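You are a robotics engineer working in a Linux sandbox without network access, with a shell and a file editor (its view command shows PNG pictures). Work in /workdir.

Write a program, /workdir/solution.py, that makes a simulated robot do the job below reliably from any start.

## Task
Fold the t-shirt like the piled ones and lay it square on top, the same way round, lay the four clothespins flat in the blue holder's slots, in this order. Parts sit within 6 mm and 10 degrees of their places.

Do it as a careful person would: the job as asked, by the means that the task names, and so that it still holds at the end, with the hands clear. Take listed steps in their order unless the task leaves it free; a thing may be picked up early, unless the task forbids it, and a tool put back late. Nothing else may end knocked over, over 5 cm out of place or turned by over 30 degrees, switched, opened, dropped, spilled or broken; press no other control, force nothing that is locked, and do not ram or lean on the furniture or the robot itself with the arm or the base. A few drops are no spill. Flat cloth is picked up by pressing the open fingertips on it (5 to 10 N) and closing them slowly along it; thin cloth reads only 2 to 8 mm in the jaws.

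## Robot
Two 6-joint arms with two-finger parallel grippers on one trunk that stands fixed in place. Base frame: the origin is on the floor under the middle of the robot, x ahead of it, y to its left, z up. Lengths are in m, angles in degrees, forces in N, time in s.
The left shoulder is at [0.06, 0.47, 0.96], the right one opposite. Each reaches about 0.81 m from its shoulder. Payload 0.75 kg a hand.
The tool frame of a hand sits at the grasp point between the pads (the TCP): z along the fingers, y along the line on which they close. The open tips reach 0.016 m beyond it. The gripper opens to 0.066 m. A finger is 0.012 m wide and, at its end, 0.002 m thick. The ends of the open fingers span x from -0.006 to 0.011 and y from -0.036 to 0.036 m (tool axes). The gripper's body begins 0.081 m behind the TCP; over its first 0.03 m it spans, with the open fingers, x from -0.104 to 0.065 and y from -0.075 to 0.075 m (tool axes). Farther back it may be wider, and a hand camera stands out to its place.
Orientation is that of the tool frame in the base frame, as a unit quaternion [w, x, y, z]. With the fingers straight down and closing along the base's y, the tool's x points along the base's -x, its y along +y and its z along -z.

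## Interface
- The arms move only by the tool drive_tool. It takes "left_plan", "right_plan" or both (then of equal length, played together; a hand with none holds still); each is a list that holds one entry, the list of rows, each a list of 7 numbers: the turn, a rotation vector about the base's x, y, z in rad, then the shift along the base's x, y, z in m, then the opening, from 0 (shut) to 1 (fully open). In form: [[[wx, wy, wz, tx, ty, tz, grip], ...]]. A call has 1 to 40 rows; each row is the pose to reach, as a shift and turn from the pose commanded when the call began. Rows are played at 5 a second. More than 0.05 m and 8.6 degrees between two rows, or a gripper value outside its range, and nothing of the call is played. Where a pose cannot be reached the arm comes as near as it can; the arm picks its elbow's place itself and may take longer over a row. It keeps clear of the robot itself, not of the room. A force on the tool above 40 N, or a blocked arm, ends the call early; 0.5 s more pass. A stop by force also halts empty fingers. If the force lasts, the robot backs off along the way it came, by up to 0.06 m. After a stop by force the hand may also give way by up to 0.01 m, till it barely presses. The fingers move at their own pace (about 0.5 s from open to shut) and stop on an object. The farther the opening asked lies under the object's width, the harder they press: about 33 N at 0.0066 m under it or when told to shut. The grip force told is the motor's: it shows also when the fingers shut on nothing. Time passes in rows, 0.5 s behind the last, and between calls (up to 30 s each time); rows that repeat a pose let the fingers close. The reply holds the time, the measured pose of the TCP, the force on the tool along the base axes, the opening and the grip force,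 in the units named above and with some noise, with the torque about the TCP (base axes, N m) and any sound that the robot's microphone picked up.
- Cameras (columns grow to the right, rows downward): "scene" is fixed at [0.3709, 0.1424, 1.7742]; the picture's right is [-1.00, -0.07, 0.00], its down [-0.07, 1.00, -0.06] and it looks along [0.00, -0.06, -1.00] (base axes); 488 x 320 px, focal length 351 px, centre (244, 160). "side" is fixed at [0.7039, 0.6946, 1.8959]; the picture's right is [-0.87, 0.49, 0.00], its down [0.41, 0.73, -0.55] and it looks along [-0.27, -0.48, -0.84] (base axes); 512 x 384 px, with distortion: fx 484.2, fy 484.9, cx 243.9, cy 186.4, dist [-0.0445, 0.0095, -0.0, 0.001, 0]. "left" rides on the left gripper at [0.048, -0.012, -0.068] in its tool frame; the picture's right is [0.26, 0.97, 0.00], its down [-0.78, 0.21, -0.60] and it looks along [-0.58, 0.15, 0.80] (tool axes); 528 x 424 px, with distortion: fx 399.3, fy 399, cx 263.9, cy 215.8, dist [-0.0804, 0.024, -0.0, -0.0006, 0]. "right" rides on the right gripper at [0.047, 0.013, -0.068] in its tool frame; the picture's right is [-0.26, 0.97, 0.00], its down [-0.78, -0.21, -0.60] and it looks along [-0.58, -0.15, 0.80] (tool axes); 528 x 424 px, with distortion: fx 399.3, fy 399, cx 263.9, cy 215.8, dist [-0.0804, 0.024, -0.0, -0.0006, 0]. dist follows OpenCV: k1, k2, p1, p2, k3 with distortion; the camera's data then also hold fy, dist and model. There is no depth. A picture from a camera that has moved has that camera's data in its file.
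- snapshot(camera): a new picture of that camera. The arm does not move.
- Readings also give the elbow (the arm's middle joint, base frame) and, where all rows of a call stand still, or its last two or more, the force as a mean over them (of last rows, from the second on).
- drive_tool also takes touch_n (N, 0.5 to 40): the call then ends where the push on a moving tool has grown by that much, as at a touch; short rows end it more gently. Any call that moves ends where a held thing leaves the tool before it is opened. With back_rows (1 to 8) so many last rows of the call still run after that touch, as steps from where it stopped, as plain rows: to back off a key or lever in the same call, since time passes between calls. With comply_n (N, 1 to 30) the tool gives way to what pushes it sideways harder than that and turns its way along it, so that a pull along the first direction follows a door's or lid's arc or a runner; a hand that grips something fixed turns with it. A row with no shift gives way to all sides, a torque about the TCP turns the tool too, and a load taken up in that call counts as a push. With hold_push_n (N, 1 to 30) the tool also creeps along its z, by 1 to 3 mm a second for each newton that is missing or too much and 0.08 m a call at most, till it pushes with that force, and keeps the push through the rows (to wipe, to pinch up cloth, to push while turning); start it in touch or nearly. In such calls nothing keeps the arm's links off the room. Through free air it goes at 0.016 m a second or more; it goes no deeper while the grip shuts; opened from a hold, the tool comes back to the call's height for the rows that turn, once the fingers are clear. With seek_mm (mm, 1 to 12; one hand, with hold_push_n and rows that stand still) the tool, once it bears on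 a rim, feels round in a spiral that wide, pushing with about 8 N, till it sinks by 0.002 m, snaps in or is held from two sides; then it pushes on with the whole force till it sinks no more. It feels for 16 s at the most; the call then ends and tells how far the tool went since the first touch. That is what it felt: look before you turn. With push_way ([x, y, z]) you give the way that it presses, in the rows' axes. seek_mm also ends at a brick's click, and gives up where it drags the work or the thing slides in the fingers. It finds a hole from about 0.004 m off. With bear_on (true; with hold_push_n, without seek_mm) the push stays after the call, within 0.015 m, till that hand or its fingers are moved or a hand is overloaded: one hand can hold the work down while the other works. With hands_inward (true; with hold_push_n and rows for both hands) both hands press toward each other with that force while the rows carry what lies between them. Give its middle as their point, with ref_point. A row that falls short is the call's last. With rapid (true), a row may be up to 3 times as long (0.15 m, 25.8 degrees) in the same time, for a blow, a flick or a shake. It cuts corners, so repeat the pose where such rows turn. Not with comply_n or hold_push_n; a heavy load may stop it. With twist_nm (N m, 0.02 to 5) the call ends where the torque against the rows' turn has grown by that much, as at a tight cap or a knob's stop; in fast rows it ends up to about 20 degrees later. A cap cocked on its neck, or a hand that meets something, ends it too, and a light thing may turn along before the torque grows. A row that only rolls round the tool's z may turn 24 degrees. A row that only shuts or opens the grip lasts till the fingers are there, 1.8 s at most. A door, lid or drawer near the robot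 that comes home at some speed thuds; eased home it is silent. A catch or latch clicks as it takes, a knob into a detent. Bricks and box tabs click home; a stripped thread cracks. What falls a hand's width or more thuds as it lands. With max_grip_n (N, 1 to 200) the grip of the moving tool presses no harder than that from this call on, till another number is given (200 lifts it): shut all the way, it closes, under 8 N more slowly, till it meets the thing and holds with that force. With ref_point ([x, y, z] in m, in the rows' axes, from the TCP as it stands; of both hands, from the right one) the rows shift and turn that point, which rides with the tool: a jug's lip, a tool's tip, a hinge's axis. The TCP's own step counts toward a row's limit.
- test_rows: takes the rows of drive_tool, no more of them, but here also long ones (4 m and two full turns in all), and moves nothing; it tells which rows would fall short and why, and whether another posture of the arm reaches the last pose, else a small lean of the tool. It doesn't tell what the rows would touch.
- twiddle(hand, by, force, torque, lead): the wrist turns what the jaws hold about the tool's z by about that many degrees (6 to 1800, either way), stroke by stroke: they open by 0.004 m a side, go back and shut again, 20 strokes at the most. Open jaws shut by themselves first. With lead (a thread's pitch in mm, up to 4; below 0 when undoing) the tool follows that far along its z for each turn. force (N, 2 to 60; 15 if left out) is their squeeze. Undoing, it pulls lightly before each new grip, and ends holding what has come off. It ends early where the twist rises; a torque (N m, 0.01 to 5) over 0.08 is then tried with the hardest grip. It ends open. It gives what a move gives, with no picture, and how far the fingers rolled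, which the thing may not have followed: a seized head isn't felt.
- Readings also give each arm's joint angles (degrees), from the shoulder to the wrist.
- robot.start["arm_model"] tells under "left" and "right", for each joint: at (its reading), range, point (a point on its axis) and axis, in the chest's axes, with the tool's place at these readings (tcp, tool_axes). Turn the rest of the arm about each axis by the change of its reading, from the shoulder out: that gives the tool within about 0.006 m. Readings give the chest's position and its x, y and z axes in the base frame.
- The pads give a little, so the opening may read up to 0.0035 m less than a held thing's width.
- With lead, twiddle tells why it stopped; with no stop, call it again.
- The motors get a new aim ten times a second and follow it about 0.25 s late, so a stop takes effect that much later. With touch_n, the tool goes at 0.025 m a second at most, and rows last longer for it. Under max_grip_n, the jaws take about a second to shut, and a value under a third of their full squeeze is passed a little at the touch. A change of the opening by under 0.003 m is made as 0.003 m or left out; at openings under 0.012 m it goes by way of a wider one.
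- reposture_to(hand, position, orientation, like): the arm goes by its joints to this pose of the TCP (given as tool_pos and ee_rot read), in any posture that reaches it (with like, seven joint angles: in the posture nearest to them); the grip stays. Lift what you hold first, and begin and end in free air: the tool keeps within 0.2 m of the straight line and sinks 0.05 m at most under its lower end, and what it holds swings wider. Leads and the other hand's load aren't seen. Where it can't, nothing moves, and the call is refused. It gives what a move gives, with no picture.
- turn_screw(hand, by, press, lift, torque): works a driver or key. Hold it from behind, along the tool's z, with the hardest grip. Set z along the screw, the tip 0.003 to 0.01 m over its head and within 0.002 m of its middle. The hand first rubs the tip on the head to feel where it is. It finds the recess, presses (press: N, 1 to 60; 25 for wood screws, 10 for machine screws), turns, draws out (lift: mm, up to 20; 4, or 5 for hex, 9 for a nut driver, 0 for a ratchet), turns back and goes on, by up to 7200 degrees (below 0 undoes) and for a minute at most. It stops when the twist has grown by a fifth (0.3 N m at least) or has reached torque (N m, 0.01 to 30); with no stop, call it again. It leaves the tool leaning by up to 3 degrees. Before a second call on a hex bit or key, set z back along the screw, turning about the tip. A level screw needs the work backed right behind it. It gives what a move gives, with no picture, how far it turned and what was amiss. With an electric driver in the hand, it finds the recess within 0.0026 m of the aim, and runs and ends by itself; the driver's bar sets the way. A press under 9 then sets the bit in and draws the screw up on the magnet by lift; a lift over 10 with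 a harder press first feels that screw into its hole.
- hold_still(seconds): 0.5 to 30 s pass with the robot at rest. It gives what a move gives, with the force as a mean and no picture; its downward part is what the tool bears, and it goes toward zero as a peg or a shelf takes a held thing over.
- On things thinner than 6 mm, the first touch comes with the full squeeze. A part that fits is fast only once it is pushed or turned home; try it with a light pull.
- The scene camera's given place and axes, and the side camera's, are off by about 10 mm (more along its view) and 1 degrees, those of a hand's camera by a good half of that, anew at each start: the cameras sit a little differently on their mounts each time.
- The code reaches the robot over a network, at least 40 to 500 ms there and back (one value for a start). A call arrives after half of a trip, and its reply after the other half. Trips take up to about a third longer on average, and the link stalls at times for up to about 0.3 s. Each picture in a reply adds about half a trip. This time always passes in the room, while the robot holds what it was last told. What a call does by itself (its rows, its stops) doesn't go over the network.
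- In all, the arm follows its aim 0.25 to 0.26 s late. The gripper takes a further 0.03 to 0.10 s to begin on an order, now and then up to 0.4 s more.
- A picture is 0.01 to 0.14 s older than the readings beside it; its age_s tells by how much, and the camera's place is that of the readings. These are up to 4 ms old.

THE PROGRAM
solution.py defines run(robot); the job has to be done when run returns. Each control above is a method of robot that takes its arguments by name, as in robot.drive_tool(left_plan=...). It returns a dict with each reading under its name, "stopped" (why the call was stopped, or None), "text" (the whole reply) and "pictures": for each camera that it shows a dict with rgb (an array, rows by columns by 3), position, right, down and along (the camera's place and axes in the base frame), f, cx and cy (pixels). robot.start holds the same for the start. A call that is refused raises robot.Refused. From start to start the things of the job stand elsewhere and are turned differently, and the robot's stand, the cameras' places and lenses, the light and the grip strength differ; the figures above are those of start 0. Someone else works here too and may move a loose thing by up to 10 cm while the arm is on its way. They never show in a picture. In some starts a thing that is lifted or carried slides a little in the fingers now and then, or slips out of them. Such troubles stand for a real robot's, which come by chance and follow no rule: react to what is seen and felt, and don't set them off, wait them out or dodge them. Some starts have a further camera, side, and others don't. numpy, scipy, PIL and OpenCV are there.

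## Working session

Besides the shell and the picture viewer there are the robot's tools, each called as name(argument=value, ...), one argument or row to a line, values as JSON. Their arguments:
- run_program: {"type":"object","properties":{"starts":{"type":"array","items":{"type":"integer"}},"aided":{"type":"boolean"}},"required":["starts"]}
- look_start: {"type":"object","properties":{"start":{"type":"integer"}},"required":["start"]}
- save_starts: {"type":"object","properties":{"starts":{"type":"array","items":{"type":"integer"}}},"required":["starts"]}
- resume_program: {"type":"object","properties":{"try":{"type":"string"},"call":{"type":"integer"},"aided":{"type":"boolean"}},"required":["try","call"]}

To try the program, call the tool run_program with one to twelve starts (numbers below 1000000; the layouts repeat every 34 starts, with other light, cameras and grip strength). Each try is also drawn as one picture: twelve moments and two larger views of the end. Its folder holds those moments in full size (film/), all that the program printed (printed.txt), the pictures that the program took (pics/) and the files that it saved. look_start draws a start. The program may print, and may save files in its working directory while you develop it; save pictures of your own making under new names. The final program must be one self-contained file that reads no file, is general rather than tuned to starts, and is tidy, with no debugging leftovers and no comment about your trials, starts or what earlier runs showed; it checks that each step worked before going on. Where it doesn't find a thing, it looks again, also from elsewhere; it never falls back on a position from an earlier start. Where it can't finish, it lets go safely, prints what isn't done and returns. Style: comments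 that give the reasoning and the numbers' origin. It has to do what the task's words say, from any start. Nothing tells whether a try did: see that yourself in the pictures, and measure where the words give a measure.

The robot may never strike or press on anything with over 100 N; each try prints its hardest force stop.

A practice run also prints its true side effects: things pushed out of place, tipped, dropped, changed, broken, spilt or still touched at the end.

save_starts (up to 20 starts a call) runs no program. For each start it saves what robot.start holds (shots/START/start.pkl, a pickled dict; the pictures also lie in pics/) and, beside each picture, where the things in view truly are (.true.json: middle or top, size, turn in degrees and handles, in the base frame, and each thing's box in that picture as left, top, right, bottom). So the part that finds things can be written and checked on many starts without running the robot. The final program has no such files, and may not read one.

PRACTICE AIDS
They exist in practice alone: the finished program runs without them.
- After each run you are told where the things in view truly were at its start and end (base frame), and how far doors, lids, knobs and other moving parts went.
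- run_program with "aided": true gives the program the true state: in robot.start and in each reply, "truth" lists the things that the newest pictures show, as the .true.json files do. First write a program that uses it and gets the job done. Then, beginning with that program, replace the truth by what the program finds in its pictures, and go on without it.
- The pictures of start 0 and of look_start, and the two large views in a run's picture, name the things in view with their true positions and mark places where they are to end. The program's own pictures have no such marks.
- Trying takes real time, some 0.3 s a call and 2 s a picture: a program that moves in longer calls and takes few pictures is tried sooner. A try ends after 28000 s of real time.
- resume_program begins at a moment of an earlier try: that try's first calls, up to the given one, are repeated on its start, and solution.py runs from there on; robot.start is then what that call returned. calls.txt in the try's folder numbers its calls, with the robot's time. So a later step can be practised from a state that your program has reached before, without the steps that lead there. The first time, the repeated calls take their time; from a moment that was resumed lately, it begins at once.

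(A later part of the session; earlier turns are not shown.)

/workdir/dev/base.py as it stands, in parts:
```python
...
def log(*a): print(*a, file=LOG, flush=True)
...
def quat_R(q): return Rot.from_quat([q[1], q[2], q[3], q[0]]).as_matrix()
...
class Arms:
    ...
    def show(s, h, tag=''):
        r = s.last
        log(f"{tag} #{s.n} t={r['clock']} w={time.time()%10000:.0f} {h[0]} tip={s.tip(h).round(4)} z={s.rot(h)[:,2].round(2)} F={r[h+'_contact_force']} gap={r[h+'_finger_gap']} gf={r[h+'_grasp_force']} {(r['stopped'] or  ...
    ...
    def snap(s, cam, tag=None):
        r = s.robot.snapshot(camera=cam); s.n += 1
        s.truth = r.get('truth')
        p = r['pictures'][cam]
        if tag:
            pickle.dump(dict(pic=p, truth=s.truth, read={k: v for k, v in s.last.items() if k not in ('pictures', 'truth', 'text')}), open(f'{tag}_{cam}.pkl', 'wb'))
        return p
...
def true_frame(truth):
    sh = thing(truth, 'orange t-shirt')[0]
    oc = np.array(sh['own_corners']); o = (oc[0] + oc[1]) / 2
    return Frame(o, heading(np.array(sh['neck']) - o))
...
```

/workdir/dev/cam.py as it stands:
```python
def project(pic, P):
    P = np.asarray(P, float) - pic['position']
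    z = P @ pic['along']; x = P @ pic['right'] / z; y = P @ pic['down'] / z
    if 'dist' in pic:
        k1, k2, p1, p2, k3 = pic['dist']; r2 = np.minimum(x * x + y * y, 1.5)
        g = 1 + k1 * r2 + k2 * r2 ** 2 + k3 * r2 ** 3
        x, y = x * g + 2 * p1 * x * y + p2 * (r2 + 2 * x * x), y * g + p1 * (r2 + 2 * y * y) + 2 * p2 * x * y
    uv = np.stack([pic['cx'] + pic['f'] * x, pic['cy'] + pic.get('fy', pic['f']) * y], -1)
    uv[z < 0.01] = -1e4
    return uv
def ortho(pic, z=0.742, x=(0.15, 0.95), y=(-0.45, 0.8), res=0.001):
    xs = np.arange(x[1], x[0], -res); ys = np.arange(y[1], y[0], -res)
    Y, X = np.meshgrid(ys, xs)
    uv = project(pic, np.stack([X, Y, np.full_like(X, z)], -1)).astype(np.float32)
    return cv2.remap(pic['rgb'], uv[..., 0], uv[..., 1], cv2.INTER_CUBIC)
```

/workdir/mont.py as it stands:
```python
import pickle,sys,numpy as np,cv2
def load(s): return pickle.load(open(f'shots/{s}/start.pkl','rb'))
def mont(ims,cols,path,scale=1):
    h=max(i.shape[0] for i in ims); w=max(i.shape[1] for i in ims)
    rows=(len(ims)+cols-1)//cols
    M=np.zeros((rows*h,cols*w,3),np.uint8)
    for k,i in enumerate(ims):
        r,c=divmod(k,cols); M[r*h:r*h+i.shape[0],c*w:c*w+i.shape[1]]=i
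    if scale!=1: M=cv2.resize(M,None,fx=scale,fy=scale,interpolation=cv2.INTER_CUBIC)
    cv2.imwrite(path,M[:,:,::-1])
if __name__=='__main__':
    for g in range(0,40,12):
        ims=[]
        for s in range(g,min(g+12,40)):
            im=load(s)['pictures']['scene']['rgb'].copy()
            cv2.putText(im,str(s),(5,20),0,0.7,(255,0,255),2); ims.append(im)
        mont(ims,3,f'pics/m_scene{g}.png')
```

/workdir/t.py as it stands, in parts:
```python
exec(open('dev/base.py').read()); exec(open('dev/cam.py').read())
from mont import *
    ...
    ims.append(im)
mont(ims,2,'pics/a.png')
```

run_program(
  starts=[9,18,33,30,6,24,17,20],
  aided=true,
)

```text
start 9: the program ran to its end; ended at 27 s after 18 calls; force stops 0; side effects: none; picture: runs/006_start9/film.png
truly, at the start (base frame, m): orange t-shirt middle [0.452, 0.281, 0.742], its own corners (two of the hem, then the upper outer ends) [[0.214, 0.124, 0.742], [0.228, 0.457, 0.742], [0.577, 0.528, 0.743], [0.556, 0.024, 0.743]], the middle of its top edge [0.655, 0.273, 0.742], 100% lying open; blue holder middle [0.286, -0.257, 0.746], turned -179.0 degrees; clothespin middle [0.271, 0.03, 0.748], turned 84.0 degrees; clothespin middle [0.253, -0.106, 0.748], turned -101.0 degrees; clothespin middle [0.33, -0.106, 0.748], turned 127.0 degrees; clothespin middle [0.439, 0.002, 0.748], turned 161.0 degrees; folded orange t-shirt middle [0.508, -0.198, 0.771], turned -87.0 degrees; folded orange t-shirt middle [0.519, -0.192, 0.75], turned -89.0 degrees
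truly, at the end (base frame, m): orange t-shirt middle [0.452, 0.248, 0.745], its own corners (two of the hem, then the upper outer ends) [[0.217, 0.136, 0.742], [0.23, 0.342, 0.752], [0.53, 0.285, 0.758], [0.557, 0.03, 0.742]], the middle of its top edge [0.655, 0.278, 0.742], 74% lying open; blue holder middle [0.286, -0.257, 0.746], turned -179.0 degrees; clothespin middle [0.271, 0.03, 0.748], turned 84.0 degrees; clothespin middle [0.253, -0.106, 0.748], turned -101.0 degrees; clothespin middle [0.33, -0.106, 0.748], turned 127.0 degrees; clothespin middle [0.439, 0.002, 0.748], turned 161.0 degrees; folded orange t-shirt middle [0.508, -0.198, 0.771], turned -87.0 degrees; folded orange t-shirt middle [0.519, -0.192, 0.75], turned -89.0 degrees

start 18: the program ran to its end; ended at 23 s after 18 calls; force stops 0; side effects: none; picture: runs/006_start18/film.png
truly, at the start (base frame, m): orange t-shirt middle [0.47, 0.326, 0.742], its own corners (two of the hem, then the upper outer ends) [[0.23, 0.172, 0.742], [0.248, 0.505, 0.742], [0.599, 0.571, 0.743], [0.571, 0.068, 0.743]], the middle of its top edge [0.672, 0.315, 0.742], 100% lying open; blue holder middle [0.283, -0.195, 0.746], turned -92.0 degrees; clothespin middle [0.401, -0.199, 0.748], turned -113.0 degrees; clothespin middle [0.281, 0.02, 0.748], turned -68.0 degrees; clothespin middle [0.348, -0.021, 0.748], turned 95.0 degrees; clothespin middle [0.399, 0.018, 0.748], turned -74.0 degrees; folded orange t-shirt middle [0.584, -0.099, 0.771], turned -115.0 degrees; folded orange t-shirt middle [0.593, -0.094, 0.75], turned -117.0 degrees
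truly, at the end (base frame, m): orange t-shirt middle [0.471, 0.294, 0.745], its own corners (two of the hem, then the upper outer ends) [[0.232, 0.185, 0.742], [0.264, 0.395, 0.746], [0.537, 0.339, 0.763], [0.571, 0.072, 0.742]], the middle of its top edge [0.673, 0.319, 0.742], 75% lying open; blue holder middle [0.283, -0.195, 0.746], turned -92.0 degrees; clothespin middle [0.401, -0.199, 0.748], turned -113.0 degrees; clothespin middle [0.281, 0.02, 0.748], turned -68.0 degrees; clothespin middle [0.348, -0.021, 0.748], turned 95.0 degrees; clothespin middle [0.399, 0.018, 0.748], turned -74.0 degrees; folded orange t-shirt middle [0.584, -0.099, 0.771], turned -115.0 degrees; folded orange t-shirt middle [0.593, -0.094, 0.75], turned -117.0 degrees

start 33: the program ran to its end; ended at 22 s after 18 calls; force stops 0; side effects: none; picture: runs/006_start33/film.png
truly, at the start (base frame, m): orange t-shirt middle [0.438, 0.225, 0.742], its own corners (two of the hem, then the upper outer ends) [[0.209, 0.056, 0.742], [0.204, 0.389, 0.742], [0.55, 0.479, 0.743], [0.556, -0.023, 0.743]], the middle of its top edge [0.641, 0.228, 0.742], 100% lying open; blue holder middle [0.286, -0.255, 0.746], turned -79.0 degrees; clothespin middle [0.251, -0.063, 0.748], turned 94.0 degrees; clothespin middle [0.302, -0.114, 0.748], turned -94.0 degrees; clothespin middle [0.354, -0.117, 0.748], turned 87.0 degrees; clothespin middle [0.411, -0.098, 0.748], turned -64.0 degrees; folded orange t-shirt middle [0.604, -0.144, 0.771], turned -105.0 degrees; folded orange t-shirt middle [0.614, -0.143, 0.75], turned -107.0 degrees
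truly, at the end (base frame, m): orange t-shirt middle [0.439, 0.197, 0.745], its own corners (two of the hem, then the upper outer ends) [[0.21, 0.06, 0.742], [0.213, 0.279, 0.747], [0.493, 0.246, 0.779], [0.558, -0.022, 0.743]], the middle of its top edge [0.639, 0.232, 0.742], 78% lying open; blue holder middle [0.286, -0.255, 0.746], turned -79.0 degrees; clothespin middle [0.251, -0.063, 0.748], turned 94.0 degrees; clothespin middle [0.302, -0.114, 0.748], turned -94.0 degrees; clothespin middle [0.354, -0.117, 0.748], turned 87.0 degrees; clothespin middle [0.411, -0.098, 0.748], turned -64.0 degrees; folded orange t-shirt middle [0.604, -0.144, 0.771], turned -105.0 degrees; folded orange t-shirt middle [0.614, -0.143, 0.75], turned -107.0 degrees

start 30: the program ran to its end; ended at 26 s after 18 calls; force stops 0; side effects: none; picture: runs/006_start30/film.png
truly, at the start (base frame, m): orange t-shirt middle [0.497, 0.295, 0.742], its own corners (two of the hem, then the upper outer ends) [[0.271, 0.121, 0.742], [0.26, 0.454, 0.742], [0.603, 0.552, 0.743], [0.621, 0.047, 0.743]], the middle of its top edge [0.7, 0.303, 0.742], 100% lying open; blue holder middle [0.283, -0.248, 0.746], turned 13.0 degrees; clothespin middle [0.373, -0.021, 0.748], turned 61.0 degrees; clothespin middle [0.281, -0.11, 0.748], turned -83.0 degrees; clothespin middle [0.265, -0.026, 0.748], turned 180.0 degrees; clothespin middle [0.377, -0.097, 0.748], turned 11.0 degrees; folded orange t-shirt middle [0.59, -0.137, 0.771], turned -105.0 degrees; folded orange t-shirt middle [0.599, -0.137, 0.75], turned -108.0 degrees
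truly, at the end (base frame, m): orange t-shirt middle [0.496, 0.266, 0.745], its own corners (two of the hem, then the upper outer ends) [[0.274, 0.13, 0.742], [0.264, 0.338, 0.746], [0.508, 0.323, 0.762], [0.62, 0.053, 0.742]], the middle of its top edge [0.698, 0.308, 0.742], 75% lying open; blue holder middle [0.283, -0.248, 0.746], turned 13.0 degrees; clothespin middle [0.373, -0.021, 0.748], turned 61.0 degrees; clothespin middle [0.281, -0.11, 0.748], turned -83.0 degrees; clothespin middle [0.265, -0.026, 0.748], turned 180.0 degrees; clothespin middle [0.377, -0.097, 0.748], turned 11.0 degrees; folded orange t-shirt middle [0.59, -0.137, 0.771], turned -105.0 degrees; folded orange t-shirt middle [0.599, -0.137, 0.75], turned -108.0 degrees

start 6: the program ran to its end; ended at 33 s after 18 calls; force stops 0; side effects: none; picture: runs/006_start6/film.png
truly, at the start (base frame, m): orange t-shirt middle [0.494, 0.239, 0.742], its own corners (two of the hem, then the upper outer ends) [[0.255, 0.083, 0.742], [0.271, 0.416, 0.742], [0.621, 0.485, 0.743], [0.597, -0.019, 0.743]], the middle of its top edge [0.697, 0.229, 0.742], 100% lying open; blue holder middle [0.322, -0.287, 0.746], turned 168.0 degrees; clothespin middle [0.298, -0.042, 0.748], turned -112.0 degrees; clothespin middle [0.266, -0.176, 0.748], turned -16.0 degrees; clothespin middle [0.41, -0.047, 0.748], turned 104.0 degrees; clothespin middle [0.344, -0.157, 0.748], turned -94.0 degrees; folded orange t-shirt middle [0.603, -0.251, 0.771], turned -79.0 degrees; folded orange t-shirt middle [0.614, -0.238, 0.75], turned -82.0 degrees
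truly, at the end (base frame, m): orange t-shirt middle [0.492, 0.215, 0.745], its own corners (two of the hem, then the upper outer ends) [[0.258, 0.09, 0.742], [0.271, 0.355, 0.746], [0.54, 0.273, 0.763], [0.598, -0.014, 0.742]], the middle of its top edge [0.696, 0.235, 0.742], 81% lying open; blue holder middle [0.322, -0.287, 0.746], turned 168.0 degrees; clothespin middle [0.298, -0.042, 0.748], turned -112.0 degrees; clothespin middle [0.266, -0.176, 0.748], turned -16.0 degrees; clothespin middle [0.41, -0.047, 0.748], turned 104.0 degrees; clothespin middle [0.344, -0.157, 0.748], turned -94.0 degrees; folded orange t-shirt middle [0.603, -0.251, 0.771], turned -79.0 degrees; folded orange t-shirt middle [0.614, -0.238, 0.75], turned -82.0 degrees

start 24: the program ran to its end; ended at 28 s after 18 calls; force stops 0; side effects: none; picture: runs/006_start24/film.png
truly, at the start (base frame, m): orange t-shirt middle [0.503, 0.28, 0.742], its own corners (two of the hem, then the upper outer ends) [[0.286, 0.094, 0.742], [0.258, 0.426, 0.742], [0.596, 0.541, 0.743], [0.639, 0.038, 0.743]], the middle of its top edge [0.705, 0.297, 0.742], 100% lying open; blue holder middle [0.308, -0.233, 0.746], turned 22.0 degrees; clothespin middle [0.234, -0.026, 0.748], turned 75.0 degrees; clothespin middle [0.293, -0.071, 0.748], turned -89.0 degrees; clothespin middle [0.37, -0.014, 0.748], turned 102.0 degrees; clothespin middle [0.503, -0.037, 0.748], turned 16.0 degrees; folded orange t-shirt middle [0.527, -0.201, 0.771], turned -86.0 degrees; folded orange t-shirt middle [0.54, -0.195, 0.75], turned -88.0 degrees
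truly, at the end (base frame, m): orange t-shirt middle [0.509, 0.25, 0.745], its own corners (two of the hem, then the upper outer ends) [[0.289, 0.106, 0.742], [0.317, 0.421, 0.744], [0.619, 0.266, 0.752], [0.637, 0.042, 0.742]], the middle of its top edge [0.706, 0.3, 0.742], 78% lying open; blue holder middle [0.308, -0.233, 0.746], turned 22.0 degrees; clothespin middle [0.234, -0.026, 0.748], turned 75.0 degrees; clothespin middle [0.293, -0.071, 0.748], turned -89.0 degrees; clothespin middle [0.37, -0.014, 0.748], turned 102.0 degrees; clothespin middle [0.503, -0.037, 0.748], turned 16.0 degrees; folded orange t-shirt middle [0.527, -0.201, 0.771], turned -86.0 degrees; folded orange t-shirt middle [0.54, -0.195, 0.75], turned -88.0 degrees

start 17: the program ran to its end; ended at 38 s after 18 calls; force stops 0; side effects: none; picture: runs/006_start17/film.png
truly, at the start (base frame, m): orange t-shirt middle [0.495, 0.208, 0.742], its own corners (two of the hem, then the upper outer ends) [[0.277, 0.025, 0.742], [0.251, 0.357, 0.742], [0.59, 0.469, 0.743], [0.629, -0.034, 0.743]], the middle of its top edge [0.697, 0.224, 0.742], 100% lying open; blue holder middle [0.289, -0.309, 0.746], turned -82.0 degrees; clothespin middle [0.324, -0.051, 0.748], turned 109.0 degrees; clothespin middle [0.254, -0.03, 0.748], turned -71.0 degrees; clothespin middle [0.256, -0.148, 0.748], turned 64.0 degrees; clothespin middle [0.391, -0.198, 0.748], turned -75.0 degrees; folded orange t-shirt middle [0.63, -0.215, 0.771], turned -70.0 degrees; folded orange t-shirt middle [0.639, -0.206, 0.75], turned -72.0 degrees
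truly, at the end (base frame, m): orange t-shirt middle [0.5, 0.179, 0.745], its own corners (two of the hem, then the upper outer ends) [[0.278, 0.034, 0.742], [0.308, 0.353, 0.742], [0.577, 0.219, 0.749], [0.631, -0.029, 0.742]], the middle of its top edge [0.696, 0.23, 0.742], 78% lying open; blue holder middle [0.289, -0.309, 0.746], turned -82.0 degrees; clothespin middle [0.324, -0.051, 0.748], turned 109.0 degrees; clothespin middle [0.254, -0.03, 0.748], turned -71.0 degrees; clothespin middle [0.256, -0.148, 0.748], turned 64.0 degrees; clothespin middle [0.391, -0.198, 0.748], turned -75.0 degrees; folded orange t-shirt middle [0.63, -0.215, 0.771], turned -70.0 degrees; folded orange t-shirt middle [0.639, -0.206, 0.75], turned -72.0 degrees

start 20: the program ran to its end; ended at 31 s after 18 calls; force stops 0; side effects: none; picture: runs/006_start20/film.png
truly, at the start (base frame, m): orange t-shirt middle [0.504, 0.249, 0.742], its own corners (two of the hem, then the upper outer ends) [[0.267, 0.091, 0.742], [0.278, 0.423, 0.742], [0.627, 0.497, 0.743], [0.61, -0.007, 0.743]], the middle of its top edge [0.707, 0.242, 0.742], 100% lying open; blue holder middle [0.377, -0.292, 0.746], turned 170.0 degrees; clothespin middle [0.29, -0.132, 0.748], turned 73.0 degrees; clothespin middle [0.353, -0.052, 0.748], turned -90.0 degrees; clothespin middle [0.44, -0.036, 0.748], turned -56.0 degrees; clothespin middle [0.533, -0.085, 0.748], turned 155.0 degrees; folded orange t-shirt middle [0.587, -0.249, 0.771], turned -89.0 degrees; folded orange t-shirt middle [0.597, -0.245, 0.75], turned -91.0 degrees
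truly, at the end (base frame, m): orange t-shirt middle [0.505, 0.218, 0.745], its own corners (two of the hem, then the upper outer ends) [[0.27, 0.101, 0.742], [0.288, 0.348, 0.747], [0.593, 0.252, 0.753], [0.612, -0.001, 0.742]], the middle of its top edge [0.707, 0.246, 0.742], 76% lying open; blue holder middle [0.377, -0.292, 0.746], turned 170.0 degrees; clothespin middle [0.29, -0.132, 0.748], turned 73.0 degrees; clothespin middle [0.353, -0.052, 0.748], turned -90.0 degrees; clothespin middle [0.44, -0.036, 0.748], turned -56.0 degrees; clothespin middle [0.533, -0.085, 0.748], turned 155.0 degrees; folded orange t-shirt middle [0.587, -0.249, 0.771], turned -89.0 degrees; folded orange t-shirt middle [0.597, -0.245, 0.75], turned -91.0 degrees
```

```bash
cd /workdir; ls runs/006_start9; for s in 9 18 33 30 6 24 17 20; do echo == $s; grep -h -e '>> down' -e '>> V1' -e text -e '^(' -e ^pinch runs/006_start$s/log.txt | cut -c1-170; done
```

```text
L0_left.pkl
L1_side.pkl
L2_left.pkl
L2_side.pkl
V0_left.pkl
V0_scene.pkl
V1_left.pkl
V1_scene.pkl
calls.txt
film
film.png
log.txt
pics
printed.txt
solution.py
== 9
(0.5, 0.012, 0.45, 27, 0, 0, 0.8, 0.015)
pinch #8 t=13.1 w=5606 l tip=[0.5419 0.4959 0.7422] z=[ 0.03  0.   -1.  ] F=[-3.5, -1.7, 8.5] gap=0.0033 gf=27.0 
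>> down [(2, -155, 2), (7, 52, 12), (313, 4, 10), (346, -247, 2), (434, 5, 2)] 0.74 0.771
>> V1 [(2, -155, 2), (7, 52, 12), (309, 7, 18), (346, -247, 2), (434, 5, 2)] 0.74 0.78
== 18
(0.5, 0.012, 0.45, 27, 30, 30, 0.8, 0.015)
pinch #8 t=11.0 w=5584 l tip=[0.5608 0.5397 0.75  ] z=[ 0.23 -0.46 -0.86] F=[-0.5, 0.4, 7.7] gap=0.0027 gf=33.0 
>> down [(1, -154, 2), (22, 58, 5), (318, 2, 34), (346, -248, 2), (434, 4, 2)] 0.74 0.781
>> V1 [(1, -154, 2), (22, 58, 6), (298, 17, 23), (346, -248, 2), (434, 4, 2)] 0.75 0.787
== 33
(0.5, 0.012, 0.45, 0, 30, 35, 0.55, 0.015)
pinch #8 t=11.6 w=5592 l tip=[0.5137 0.4414 0.7462] z=[ 0.02 -0.51 -0.86] F=[-1.1, 0.7, 7.1] gap=0.002 gf=33.4 
>> down [(1, -163, 2), (7, 56, 7), (296, 18, 43), (348, -249, 3), (433, 4, 2)] 0.78 0.785
>> V1 [(1, -163, 2), (7, 56, 7), (287, 20, 39), (348, -249, 3), (433, 4, 2)] 0.78 0.783
== 30
(0.25, 0.012, 0.45, 27, 0, 20, 0.8, 0.015)
pinch #8 t=15.4 w=5631 l tip=[0.5457 0.5031 0.7421] z=[ 0.03 -0.   -1.  ] F=[-2.2, 0.6, 7.0] gap=0.0038 gf=9.6 
>> down [(3, -158, 2), (1, 50, 6), (263, 24, 37), (346, -247, 2), (433, 5, 2)] 0.75 0.781
>> V1 [(3, -158, 2), (0, 51, 6), (244, 27, 22), (346, -247, 2), (433, 5, 2)] 0.75 0.777
== 6
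(0.25, 0.012, 0.45, 27, 30, 20, 0.55, 0.015)
pinch #8 t=17.9 w=5626 l tip=[0.5581 0.4407 0.743 ] z=[ 0.22 -0.47 -0.85] F=[-2.9, -0.5, 8.1] gap=0.0047 gf=3.8 
>> down [(3, -160, 2), (3, 106, 6), (274, 31, 29), (347, -247, 2), (433, 5, 2)] 0.8 0.775
>> V1 [(3, -160, 2), (3, 106, 6), (276, 37, 23), (347, -247, 2), (433, 6, 2)] 0.81 0.774
== 24
(0.75, 0.012, 0.45, 27, 0, 20, 0.8, 0.015)
pinch #8 t=15.9 w=5671 l tip=[0.5855 0.5178 0.7418] z=[ 0.02 -0.   -1.  ] F=[-4.8, 0.0, 7.4] gap=0.0057 gf=3.0 
>> down [(4, -155, 2), (59, 157, 5), (347, -26, 9), (345, -248, 2), (436, 3, 2)] 0.78 0.767
>> V1 [(4, -155, 2), (59, 157, 4), (346, -24, 12), (345, -248, 2), (436, 3, 2)] 0.78 0.769
== 17
(0.5, 0.012, 0.35, 27, 0, 0, 0.95, 0.015)
pinch #8 t=18.5 w=5677 l tip=[0.5588 0.4314 0.7415] z=[ 0.02  0.   -1.  ] F=[-0.2, 0.9, 7.8] gap=0.0051 gf=2.2 
>> down [(2, -158, 2), (56, 158, 2), (312, 4, 8), (349, -247, 2), (434, 6, 2)] 0.78 0.774
>> V1 [(2, -158, 2), (56, 158, 2), (314, 4, 9), (349, -247, 2), (434, 6, 2)] 0.78 0.769
== 20
(0.5, 0.012, 0.45, 27, 0, 0, 0.4, 0.015)
pinch #8 t=13.0 w=5590 l tip=[0.5919 0.4639 0.7426] z=[ 0.04 -0.   -1.  ] F=[0.0, -0.9, 7.8] gap=0.0034 gf=30.3 
>> down [(3, -156, 2), (12, 91, 7), (311, 5, 10), (348, -246, 2), (435, 4, 2)] 0.75 0.772
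>> V1 [(3, -156, 2), (12, 91, 7), (320, 6, 13), (348, -246, 2), (435, 4, 2)] 0.76 0.774
```

```bash
cd /workdir; cat > show.py <<'E'
"""show.py run tag[,tag..] [starts..]: rectified views around the shirt"""
import sys,glob,pickle,os,numpy as np,cv2
exec(open('dev/cam.py').read())
from mont import mont
run,tags=sys.argv[1],sys.argv[2].split(',')
dirs=[f'runs/{run}_start{s}' for s in sys.argv[3:]] or sorted(glob.glob(f'runs/{run}_*'))
res=float(os.environ.get('RES',0.0015)); W=float(os.environ.get('W',0.29)); L=float(os.environ.get('L',0.27)); Z=float(os.environ.get('Z',0.745))
ims=[]
for d in dirs:
  for tag in tags:
    f=f'{d}/{tag}.pkl'
    if not os.path.exists(f): ims.append(np.zeros((10,10,3),np.uint8)); continue
    D=pickle.load(open(f,'rb'))
    if os.environ.get('RAW'):
        im=cv2.resize(D['pic']['rgb'],None,fx=float(os.environ['RAW']),fy=float(os.environ['RAW']),interpolation=cv2.INTER_AREA)
    else:
        sh=[t for t in D['truth'] or [] if t['name']=='orange t-shirt']
        c=sh[0]['centre'] if sh else D.get('at',[0.53,0.28])
        im=ortho(D['pic'],Z,(c[0]-L,c[0]+L),(c[1]-W,c[1]+W),res)
    cv2.putText(im,d.split('start')[1]+' '+tag,(3,14),0,0.5,(255,0,255),1); ims.append(im)
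mont(ims,int(os.environ.get('C',4)),'pics/a.png')
E
python3 show.py 006 V1_left 9 18 33 30 6 24 17 20
```

```text
(no output)
```

View /workdir/pics/a.png

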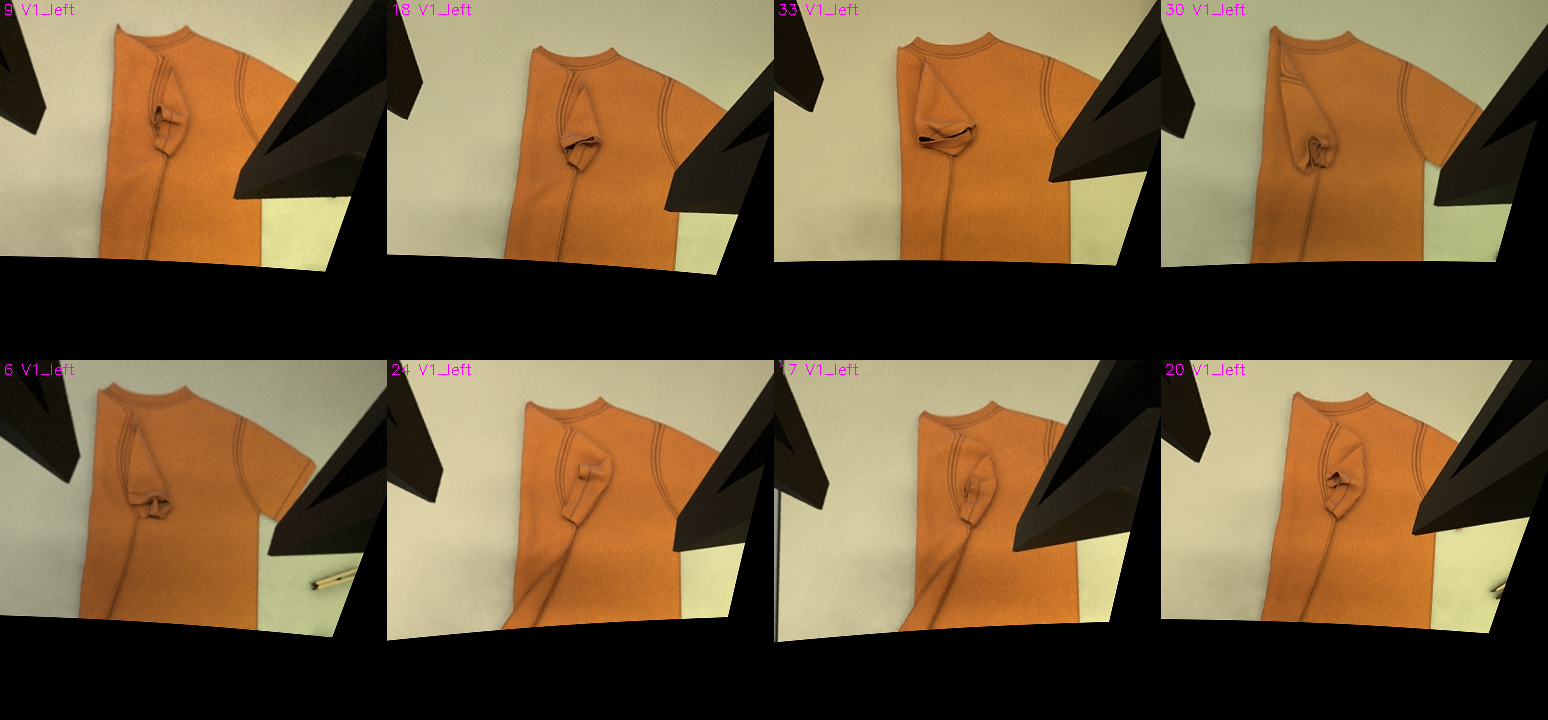

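```bash
cd /workdir
cat > t.py <<'E'
exec(open('dev/base.py').read()); exec(open('dev/cam.py').read())
from mont import *
ims=[]
for s,h in [(0,'left'),(1,'left'),(2,'left'),(5,'left'),(1,'right'),(2,'right'),(3,'right'),(8,'right')]:
    d=load(s); p=d['pictures'][h]; R=quat_R(d[h+'_ee_rot']); t=np.array(d[h+'_tool_pos'])
    print(s,h,(R.T@(p['position']-t)).round(4),(R.T@p['along']).round(3),(R.T@p['right']).round(3),p['f'],p['cx'],p['cy'],p['rgb'].shape)
    im=np.clip(255*(p['rgb']/255.)**0.5,0,255).astype(np.uint8)
    P=np.array([[x,y,0.016] for y in (-0.033,0.033) for x in (-0.006,0.006)])
    for u in project(p,t+P@R.T): cv2.circle(im,tuple(int(round(a)) for a in u),2,(255,0,255),-1)
    ims.append(im[40:300,40:500] )
mont(ims,3,'pics/a.png')
E
python3 t.py
```

```text
0 left [ 0.0484 -0.0123 -0.0681] [-0.578  0.152  0.802] [0.256 0.967 0.001] 399.3 263.9 215.8 (424, 528, 3)
1 left [ 0.0478 -0.0133 -0.0681] [-0.577  0.151  0.802] [0.255 0.967 0.001] 399.3 263.9 215.8 (424, 528, 3)
2 left [ 0.0481 -0.0132 -0.0679] [-0.578  0.151  0.802] [0.256 0.967 0.002] 399.3 263.9 215.8 (424, 528, 3)
5 left [ 0.0478 -0.0135 -0.0683] [-0.575  0.154  0.803] [ 0.257  0.966 -0.001] 399.3 263.9 215.8 (424, 528, 3)
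1 right [ 0.0468  0.0126 -0.0678] [-0.578 -0.154  0.802] [-0.258  0.966 -0.   ] 399.3 263.9 215.8 (424, 528, 3)
2 right [ 0.0469  0.0123 -0.0677] [-0.577 -0.155  0.802] [-0.258  0.966  0.001] 399.3 263.9 215.8 (424, 528, 3)
3 right [ 0.0481  0.0134 -0.0672] [-0.578 -0.154  0.802] [-0.255  0.967  0.001] 399.3 263.9 215.8 (424, 528, 3)
8 right [ 0.0478  0.0132 -0.0674] [-0.577 -0.152  0.803] [-0.256  0.967 -0.001] 399.3 263.9 215.8 (424, 528, 3)
```

View /workdir/pics/a.png

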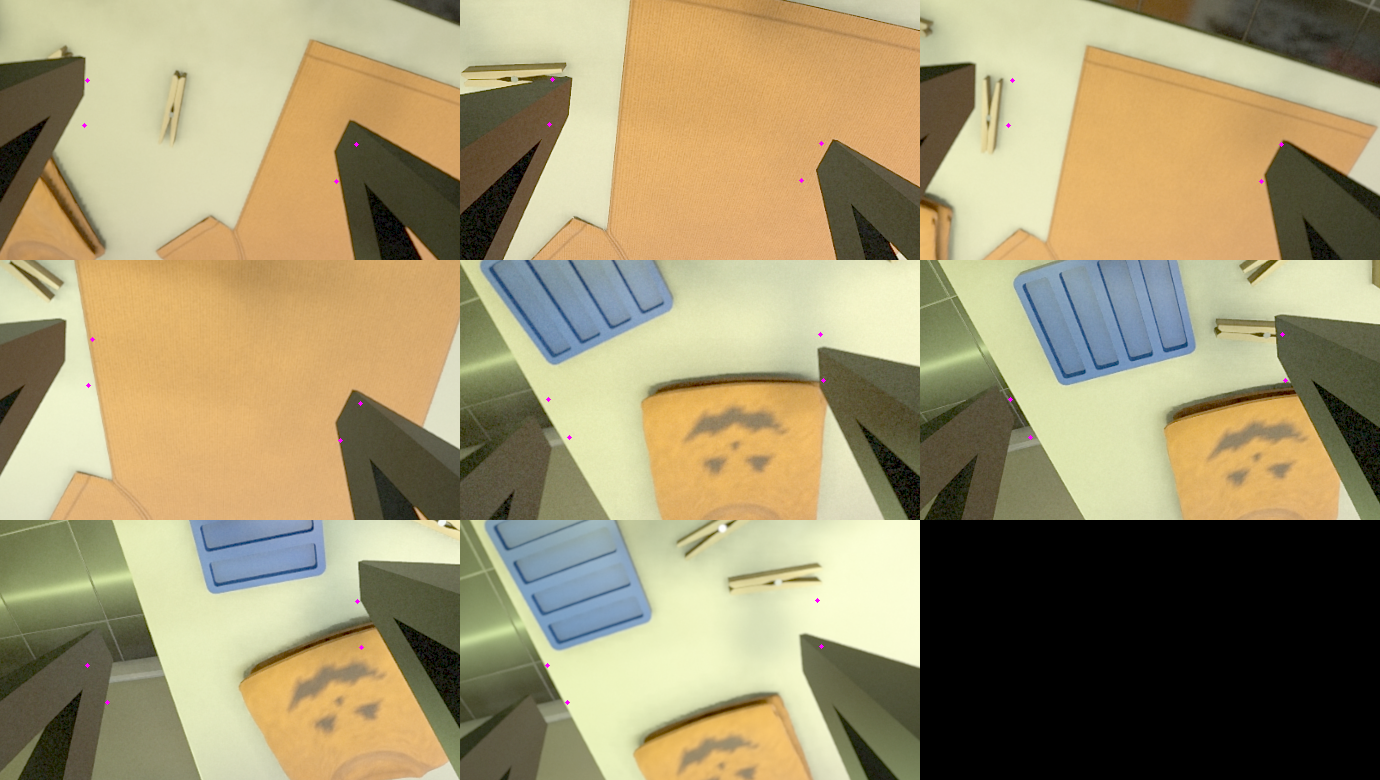

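```bash
cd /workdir; cat > dev/cam.py <<'E'
def project(pic, P):
    P = np.asarray(P, float) - pic['position']
    z = P @ pic['along']; zz = np.maximum(z, 1e-3); x = P @ pic['right'] / zz; y = P @ pic['down'] / zz
    if 'dist' in pic:
        k1, k2, p1, p2, k3 = pic['dist']; r2 = np.minimum(x * x + y * y, 1.5)
        g = 1 + k1 * r2 + k2 * r2 ** 2 + k3 * r2 ** 3
        x, y = x * g + 2 * p1 * x * y + p2 * (r2 + 2 * x * x), y * g + p1 * (r2 + 2 * y * y) + 2 * p2 * x * y
    uv = np.stack([pic['cx'] + pic['f'] * x, pic['cy'] + pic.get('fy', pic['f']) * y], -1)
    return np.clip(uv, -1e4, 1e4)
def unproject(pic, uv):
    K = np.array([[pic['f'], 0, pic['cx']], [0, pic.get('fy', pic['f']), pic['cy']], [0, 0, 1]], float)
    n = cv2.undistortPoints(np.asarray(uv, float).reshape(-1, 1, 2), K, np.array(pic.get('dist', [0] * 5), float)).reshape(-1, 2)
    return np.c_[n, np.ones(len(n))]
def axes(pic): return np.stack([pic['right'], pic['down'], pic['along']], 1)
def on_plane(pic, uv, z):
    d = unproject(pic, uv) @ axes(pic).T
    return pic['position'] + d * ((z - pic['position'][2]) / np.minimum(d[:, 2], -1e-3))[:, None]
def moved(pic, dp=(0, 0, 0), rv=(0, 0, 0)):
    Q = Rot.from_rotvec(rv).as_matrix()
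    return dict(pic, position=pic['position'] + dp, right=Q @ pic['right'], down=Q @ pic['down'], along=Q @ pic['along'])
def ortho(pic, z=0.742, x=(0.15, 0.95), y=(-0.45, 0.8), res=0.001):
    xs = np.arange(x[1], x[0], -res); ys = np.arange(y[1], y[0], -res)
    Y, X = np.meshgrid(ys, xs)
    uv = project(pic, np.stack([X, Y, np.full_like(X, z)], -1)).astype(np.float32)
    return cv2.remap(pic['rgb'], uv[..., 0], uv[..., 1], cv2.INTER_CUBIC)
def classes(rgb):
    f = cv2.GaussianBlur(rgb.astype(np.float32), (0, 0), 0.8); R, G, B = f[..., 0], f[..., 1], f[..., 2]
    red = (R - G) / (R + G + 30)
    cloth = (red > 0.125) & (R > 60)
    table = (red < 0.07) & (G > 85) & (B < G + 15)
    return cloth, table
def cloth_edge(pic):
    """pixels where cloth meets bare table"""
    cloth, table = classes(pic['rgb'])
    cloth = cv2.morphologyEx(cloth.astype(np.uint8), cv2.MORPH_OPEN, np.ones((3, 3), np.uint8))
    cs, _ = cv2.findContours(cloth, cv2.RETR_EXTERNAL, cv2.CHAIN_APPROX_NONE)
    near = cv2.dilate(table.astype(np.uint8), np.ones((7, 7), np.uint8))
    H, W = cloth.shape; out = [np.zeros((0, 2))]
    for c in cs:
        if cv2.contourArea(c) < 150: continue
        p = c[:, 0]; t = np.roll(p, -3, 0) - np.roll(p, 3, 0); t = t / np.maximum(np.linalg.norm(t, axis=1), 1e-6)[:, None]
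        ok = (near[p[:, 1], p[:, 0]] > 0) & (p[:, 0] > 1) & (p[:, 1] > 1) & (p[:, 0] < W - 2) & (p[:, 1] < H - 2)
        out.append((p + 0.4 * np.c_[-t[:, 1], t[:, 0]])[ok])
    return np.concatenate(out)
def poly_dist(P, poly):
    a = poly; d = np.roll(poly, -1, 0) - a
    w = P[:, None, :] - a[None]
    t = np.clip((w * d).sum(-1) / (d * d).sum(-1), 0, 1)
    e = w - t[..., None] * d; n = np.linalg.norm(e, axis=-1); k = n.argmin(1); i = np.arange(len(P))
    return n[i, k] * np.sign(d[k, 1] * e[i, k, 0] - d[k, 0] * e[i, k, 1])
HALF = [(0, 0.1665), (0.265, 0.1665), (0.251, 0.203), (0.346, 0.2525), (0.41, 0.13), (0.445, 0.054), (0.428, 0.03), (0.423, 0.0)]
def outline(half=HALF): return np.array([(u, -v) for u, v in half] + list(half[-2::-1]))
E
cat > t.py <<'E'
exec(open('dev/base.py').read()); exec(open('dev/cam.py').read())
from mont import *
from scipy.optimize import least_squares
import glob
def fit(pic,S,poly):
    uv=cloth_edge(pic)
    def pts(x): 
        P=on_plane(moved(pic,x[:3],x[3:]),uv,0.743)-S.o
        return np.c_[P@S.eu,P@S.ev]
    x=np.zeros(6)
    for th,sc in((0.05,0.01),(0.015,0.003),(0.008,0.001)):
        keep=abs(poly_dist(pts(x),poly))<th
        x=least_squares(lambda x:np.r_[poly_dist(pts(x)[keep],poly),x[:3]*0.02,x[3:]*0.005],x,loss='soft_l1',f_scale=sc).x
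    return x,pts(x)[keep]
poly=outline(); allp=[]
for f in sorted(glob.glob('runs/006_*/V0_left.pkl')):
    D=pickle.load(open(f,'rb')); S=true_frame(D['truth'])
    x,P=fit(D['pic'],S,poly); allp.append(P)
    r=D['read']; tip=np.array(r['left_tool_pos'])
    Q=Rot.from_rotvec(x[3:]).as_matrix(); dt=D['pic']['position']+x[:3]+Q@(tip-D['pic']['position'])-tip
    print(f.split('/')[1],'cam',(x[:3]*1000).round(1),'rot',np.degrees(x[3:]).round(1),'tcp',(dt*1000).round(1),'rms',(1000*poly_dist(P,poly).std()).round(2),len(P),r['left_joint angles'])
for s in (3,28,19,22,8,14,15,7):
    d=load(s); S=true_frame(json.load(open(f'shots/{s}/pics/000_scene.true.json')))
    x,P=fit(d['pictures']['scene'],S,poly); allp.append(P)
    print(s,'scene',(x[:3]*1000).round(1),np.degrees(x[3:]).round(1),(1000*poly_dist(P,poly).std()).round(2))
P=np.concatenate(allp); im=np.full((1000,560,3),255,np.uint8)
for u,v in P: im[int(980-u*2000),int(abs(v)*2000)+20]=0
cv2.polylines(im,[np.array([(abs(v)*2000+20,980-u*2000) for u,v in HALF],np.int32)],False,(0,0,255))
cv2.imwrite('pics/a.png',im[60:520])
E
python3 t.py
```

```text
006_start17 cam [16.6  3.2 14.5] rot [3.7 2.1 0.4] tcp [13.8  8.2 13.6] rms 2.49 618 [37.4, 23.6, 0.0, 47.6, 3.1, 114.5, 28.8]
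006_start18 cam [ 27.1   0.4 -14.4] rot [1.7 0.6 0. ] tcp [ 26.4   2.6 -14.8] rms 2.41 688 [23.4, 1.7, 0.0, 78.2, 1.4, 106.4, 5.8]
006_start20 cam [8.  2.6 4.8] rot [-1.   1.8 -0.7] tcp [5.7 0.8 3.5] rms 2.44 687 [31.7, 15.9, 0.0, 57.8, 2.3, 111.3, 15.7]
006_start24 cam [20.7  6.7 -3.8] rot [0.6 2.  2.1] tcp [17.8  9.  -5.2] rms 2.49 669 [29.4, 14.3, 0.0, 61.8, 2.1, 109.7, 20.3]
006_start30 cam [29.7 -1.8 -5.1] rot [-4.   2.9  2.2] tcp [25.9 -5.4 -7.2] rms 2.46 805 [26.9, 9.3, 0.0, 67.3, 2.2, 108.5, 15.1]
006_start33 cam [17.7  4.7 -4.4] rot [ 1.4  2.  -1. ] tcp [15.2  5.7 -5.8] rms 2.53 680 [40.2, 7.7, 0.0, 69.7, 2.9, 107.5, 26.9]
006_start6 cam [24.8  6.3 11.1] rot [-4.6  4.  -2.8] tcp [19.3 -1.5  8.8] rms 2.57 815 [33.4, 16.2, 0.0, 58.6, 2.3, 111.3, 16.8]
006_start9 cam [16.9  4.2 14.9] rot [-1.8  3.5 -4.6] tcp [12.2 -1.2 12.6] rms 2.54 632 [31.5, 2.8, 0.0, 75.8, 2.0, 106.3, 15.1]
3 scene [33.7 -7.7 -4.1] [0.8 1.7 0.5] 2.88
28 scene [ 27.5 -18.    3.2] [ 0.9  1.1 -0.6] 2.9
19 scene [22.8 -8.6 -8. ] [ 0.7  1.  -0.1] 2.96
22 scene [ 13.3 -10.7 -10.7] [-0.5  0.3  0.4] 2.99
8 scene [55.4 18.9 32.4] [-0.8  2.5  0.4] 2.94
14 scene [ 56.6 -30.3 -31.8] [0.8 1.9 0.1] 2.61
15 scene [146.1 -50.   26. ] [ 2.   6.2 -0. ] 2.62
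7 scene [ 26.2 -28.5   1.7] [1.5 1.6 0.3] 2.79
```

View /workdir/pics/a.png

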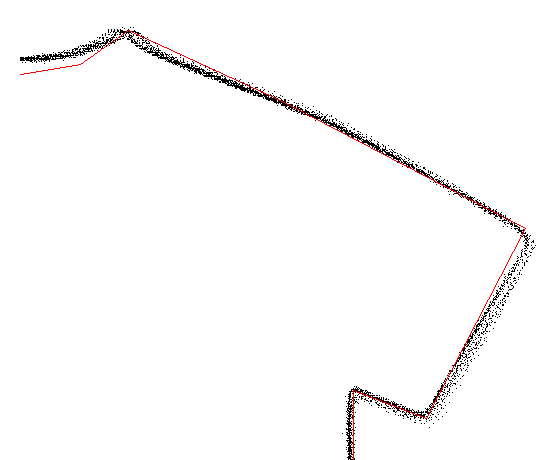

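```bash
cd /workdir; cat > t.py <<'E'
exec(open('dev/base.py').read()); exec(open('dev/cam.py').read())
from mont import *
from scipy.optimize import least_squares
import glob
def fit(pic,S,poly,uv,w=(0.1,0.06)):
    def pts(x): 
        P=on_plane(moved(pic,x[:3],x[3:]),uv,0.743)-S.o
        return np.c_[P@S.eu,P@S.ev]
    x=np.zeros(6)
    for th,sc in((0.05,0.01),(0.015,0.003),(0.006,0.001)):
        keep=abs(poly_dist(pts(x),poly))<th
        x=least_squares(lambda x:np.r_[poly_dist(pts(x)[keep],poly),x[:3]*w[0],x[3:]*w[1]],x,loss='soft_l1',f_scale=sc).x
    return x,pts(x)[keep]
half=np.array([(0, 0.1665), (0.265, 0.1665), (0.252, 0.204), (0.346, 0.2525), (0.407, 0.145), (0.44,0.065),(0.449, 0.054), (0.437, 0.03), (0.434, 0.0)])
data=[]
for f in sorted(glob.glob('runs/006_*/V0_left.pkl')):
    D=pickle.load(open(f,'rb')); data.append((f.split('/')[1],D['pic'],true_frame(D['truth']),cloth_edge(D['pic'])[::2],D['read']))
for s in (3,28,19,22,8,14,15,7,2,23,24):
    d=load(s); p=d['pictures']['scene']; data.append((s,p,true_frame(json.load(open(f'shots/{s}/pics/000_scene.true.json'))),cloth_edge(p),None))
for it in range(4):
    poly=outline([tuple(h) for h in half]); res=[fit(p,S,poly,uv,(0.03,0.003) if r else (0.15,0.08)) for _,p,S,uv,r in data]
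    P=np.concatenate([r[1] for r in res])
    free=np.ones_like(half,bool); free[-1,1]=False
    def f(x):
        h=half.copy(); h[free]=x
        return np.r_[poly_dist(P,outline([tuple(a) for a in h])),30*(h[0]-[-0.0005,0.167]),30*(h[3]-[0.346,0.253]),30*(h[-1,0]-0.4345)]
    half[free]=least_squares(f,half[free],loss='soft_l1',f_scale=0.001).x
print(half.round(4).tolist())
for (n,p,S,uv,r),(x,P) in zip(data,res):
    dt=0
    if r:
        tip=np.array(r['left_tool_pos']); Q=Rot.from_rotvec(x[3:]).as_matrix(); dt=p['position']+x[:3]+Q@(tip-p['position'])-tip
    print(n,'cam',(x[:3]*1000).round(0),'rot',np.degrees(x[3:]).round(1),'tcp',np.round(dt*1000),'rms',(1000*poly_dist(P,poly).std()).round(2),len(P))
E
python3 t.py
```

```text
[[0.001, 0.1655], [0.2649, 0.1658], [0.2497, 0.2043], [0.342, 0.2614], [0.3995, 0.1631], [0.438, 0.0671], [0.4489, 0.0543], [0.4363, 0.0262], [0.4344, 0.0]]
006_start17 cam [ 5. -8. 10.] rot [4.8 0.7 1.3] tcp [ 4. -1. 11.] rms 0.52 309
006_start18 cam [ 14.  -5. -18.] rot [ 2.2 -1.2  0.8] tcp [ 16.  -1. -17.] rms 0.57 344
006_start20 cam [-2. -1.  1.] rot [-0.7  0.4  0.2] tcp [-3. -2.  1.] rms 0.57 344
006_start24 cam [12.  1. -7.] rot [1.2 0.7 3. ] tcp [10.  5. -7.] rms 0.51 334
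006_start30 cam [ 9.  1. -9.] rot [-4.3  0.5  1.9] tcp [ 8. -3. -9.] rms 0.52 403
006_start33 cam [ 9. -2. -8.] rot [2.  0.7 0.1] tcp [ 8.  1. -8.] rms 0.58 340
006_start6 cam [1. 8. 7.] rot [-4.7  1.5 -2.9] tcp [-1.  0.  7.] rms 0.5 408
006_start9 cam [ 7.  0. 11.] rot [-1.4  2.1 -3.6] tcp [ 4. -4. 10.] rms 0.53 317
3 cam [ 3. -1.  5.] rot [ 0.3 -0.1  0.2] tcp 0 rms 0.84 636
28 cam [ 3. -4. 10.] rot [ 0.1 -0.2 -0.9] tcp 0 rms 1.14 375
19 cam [-4.  2. -4.] rot [ 0.  -0.5 -0.1] tcp 0 rms 0.96 456
22 cam [ 1. -1.  2.] rot [-1.3 -0.3  0. ] tcp 0 rms 0.87 491
8 cam [-0.  4. 30.] rot [-0.3  0.2  0.4] tcp 0 rms 1.05 412
14 cam [10. -9. -4.] rot [-0.2 -0.4  0.3] tcp 0 rms 1.11 441
15 cam [-2. -7. 13.] rot [ 0.3  0.1 -0.5] tcp 0 rms 1.04 366
7 cam [-14.  -5.   1.] rot [ 0.2 -0.5 -0.2] tcp 0 rms 1.06 417
2 cam [-2.  2. 27.] rot [ 0.6 -0.1  0.7] tcp 0 rms 1.12 394
23 cam [ 3.  5. -3.] rot [-0.2  0.1 -0.2] tcp 0 rms 1.25 400
24 cam [ 6. -5.  2.] rot [ 0.8 -0.8  0.4] tcp 0 rms 1.05 402
```

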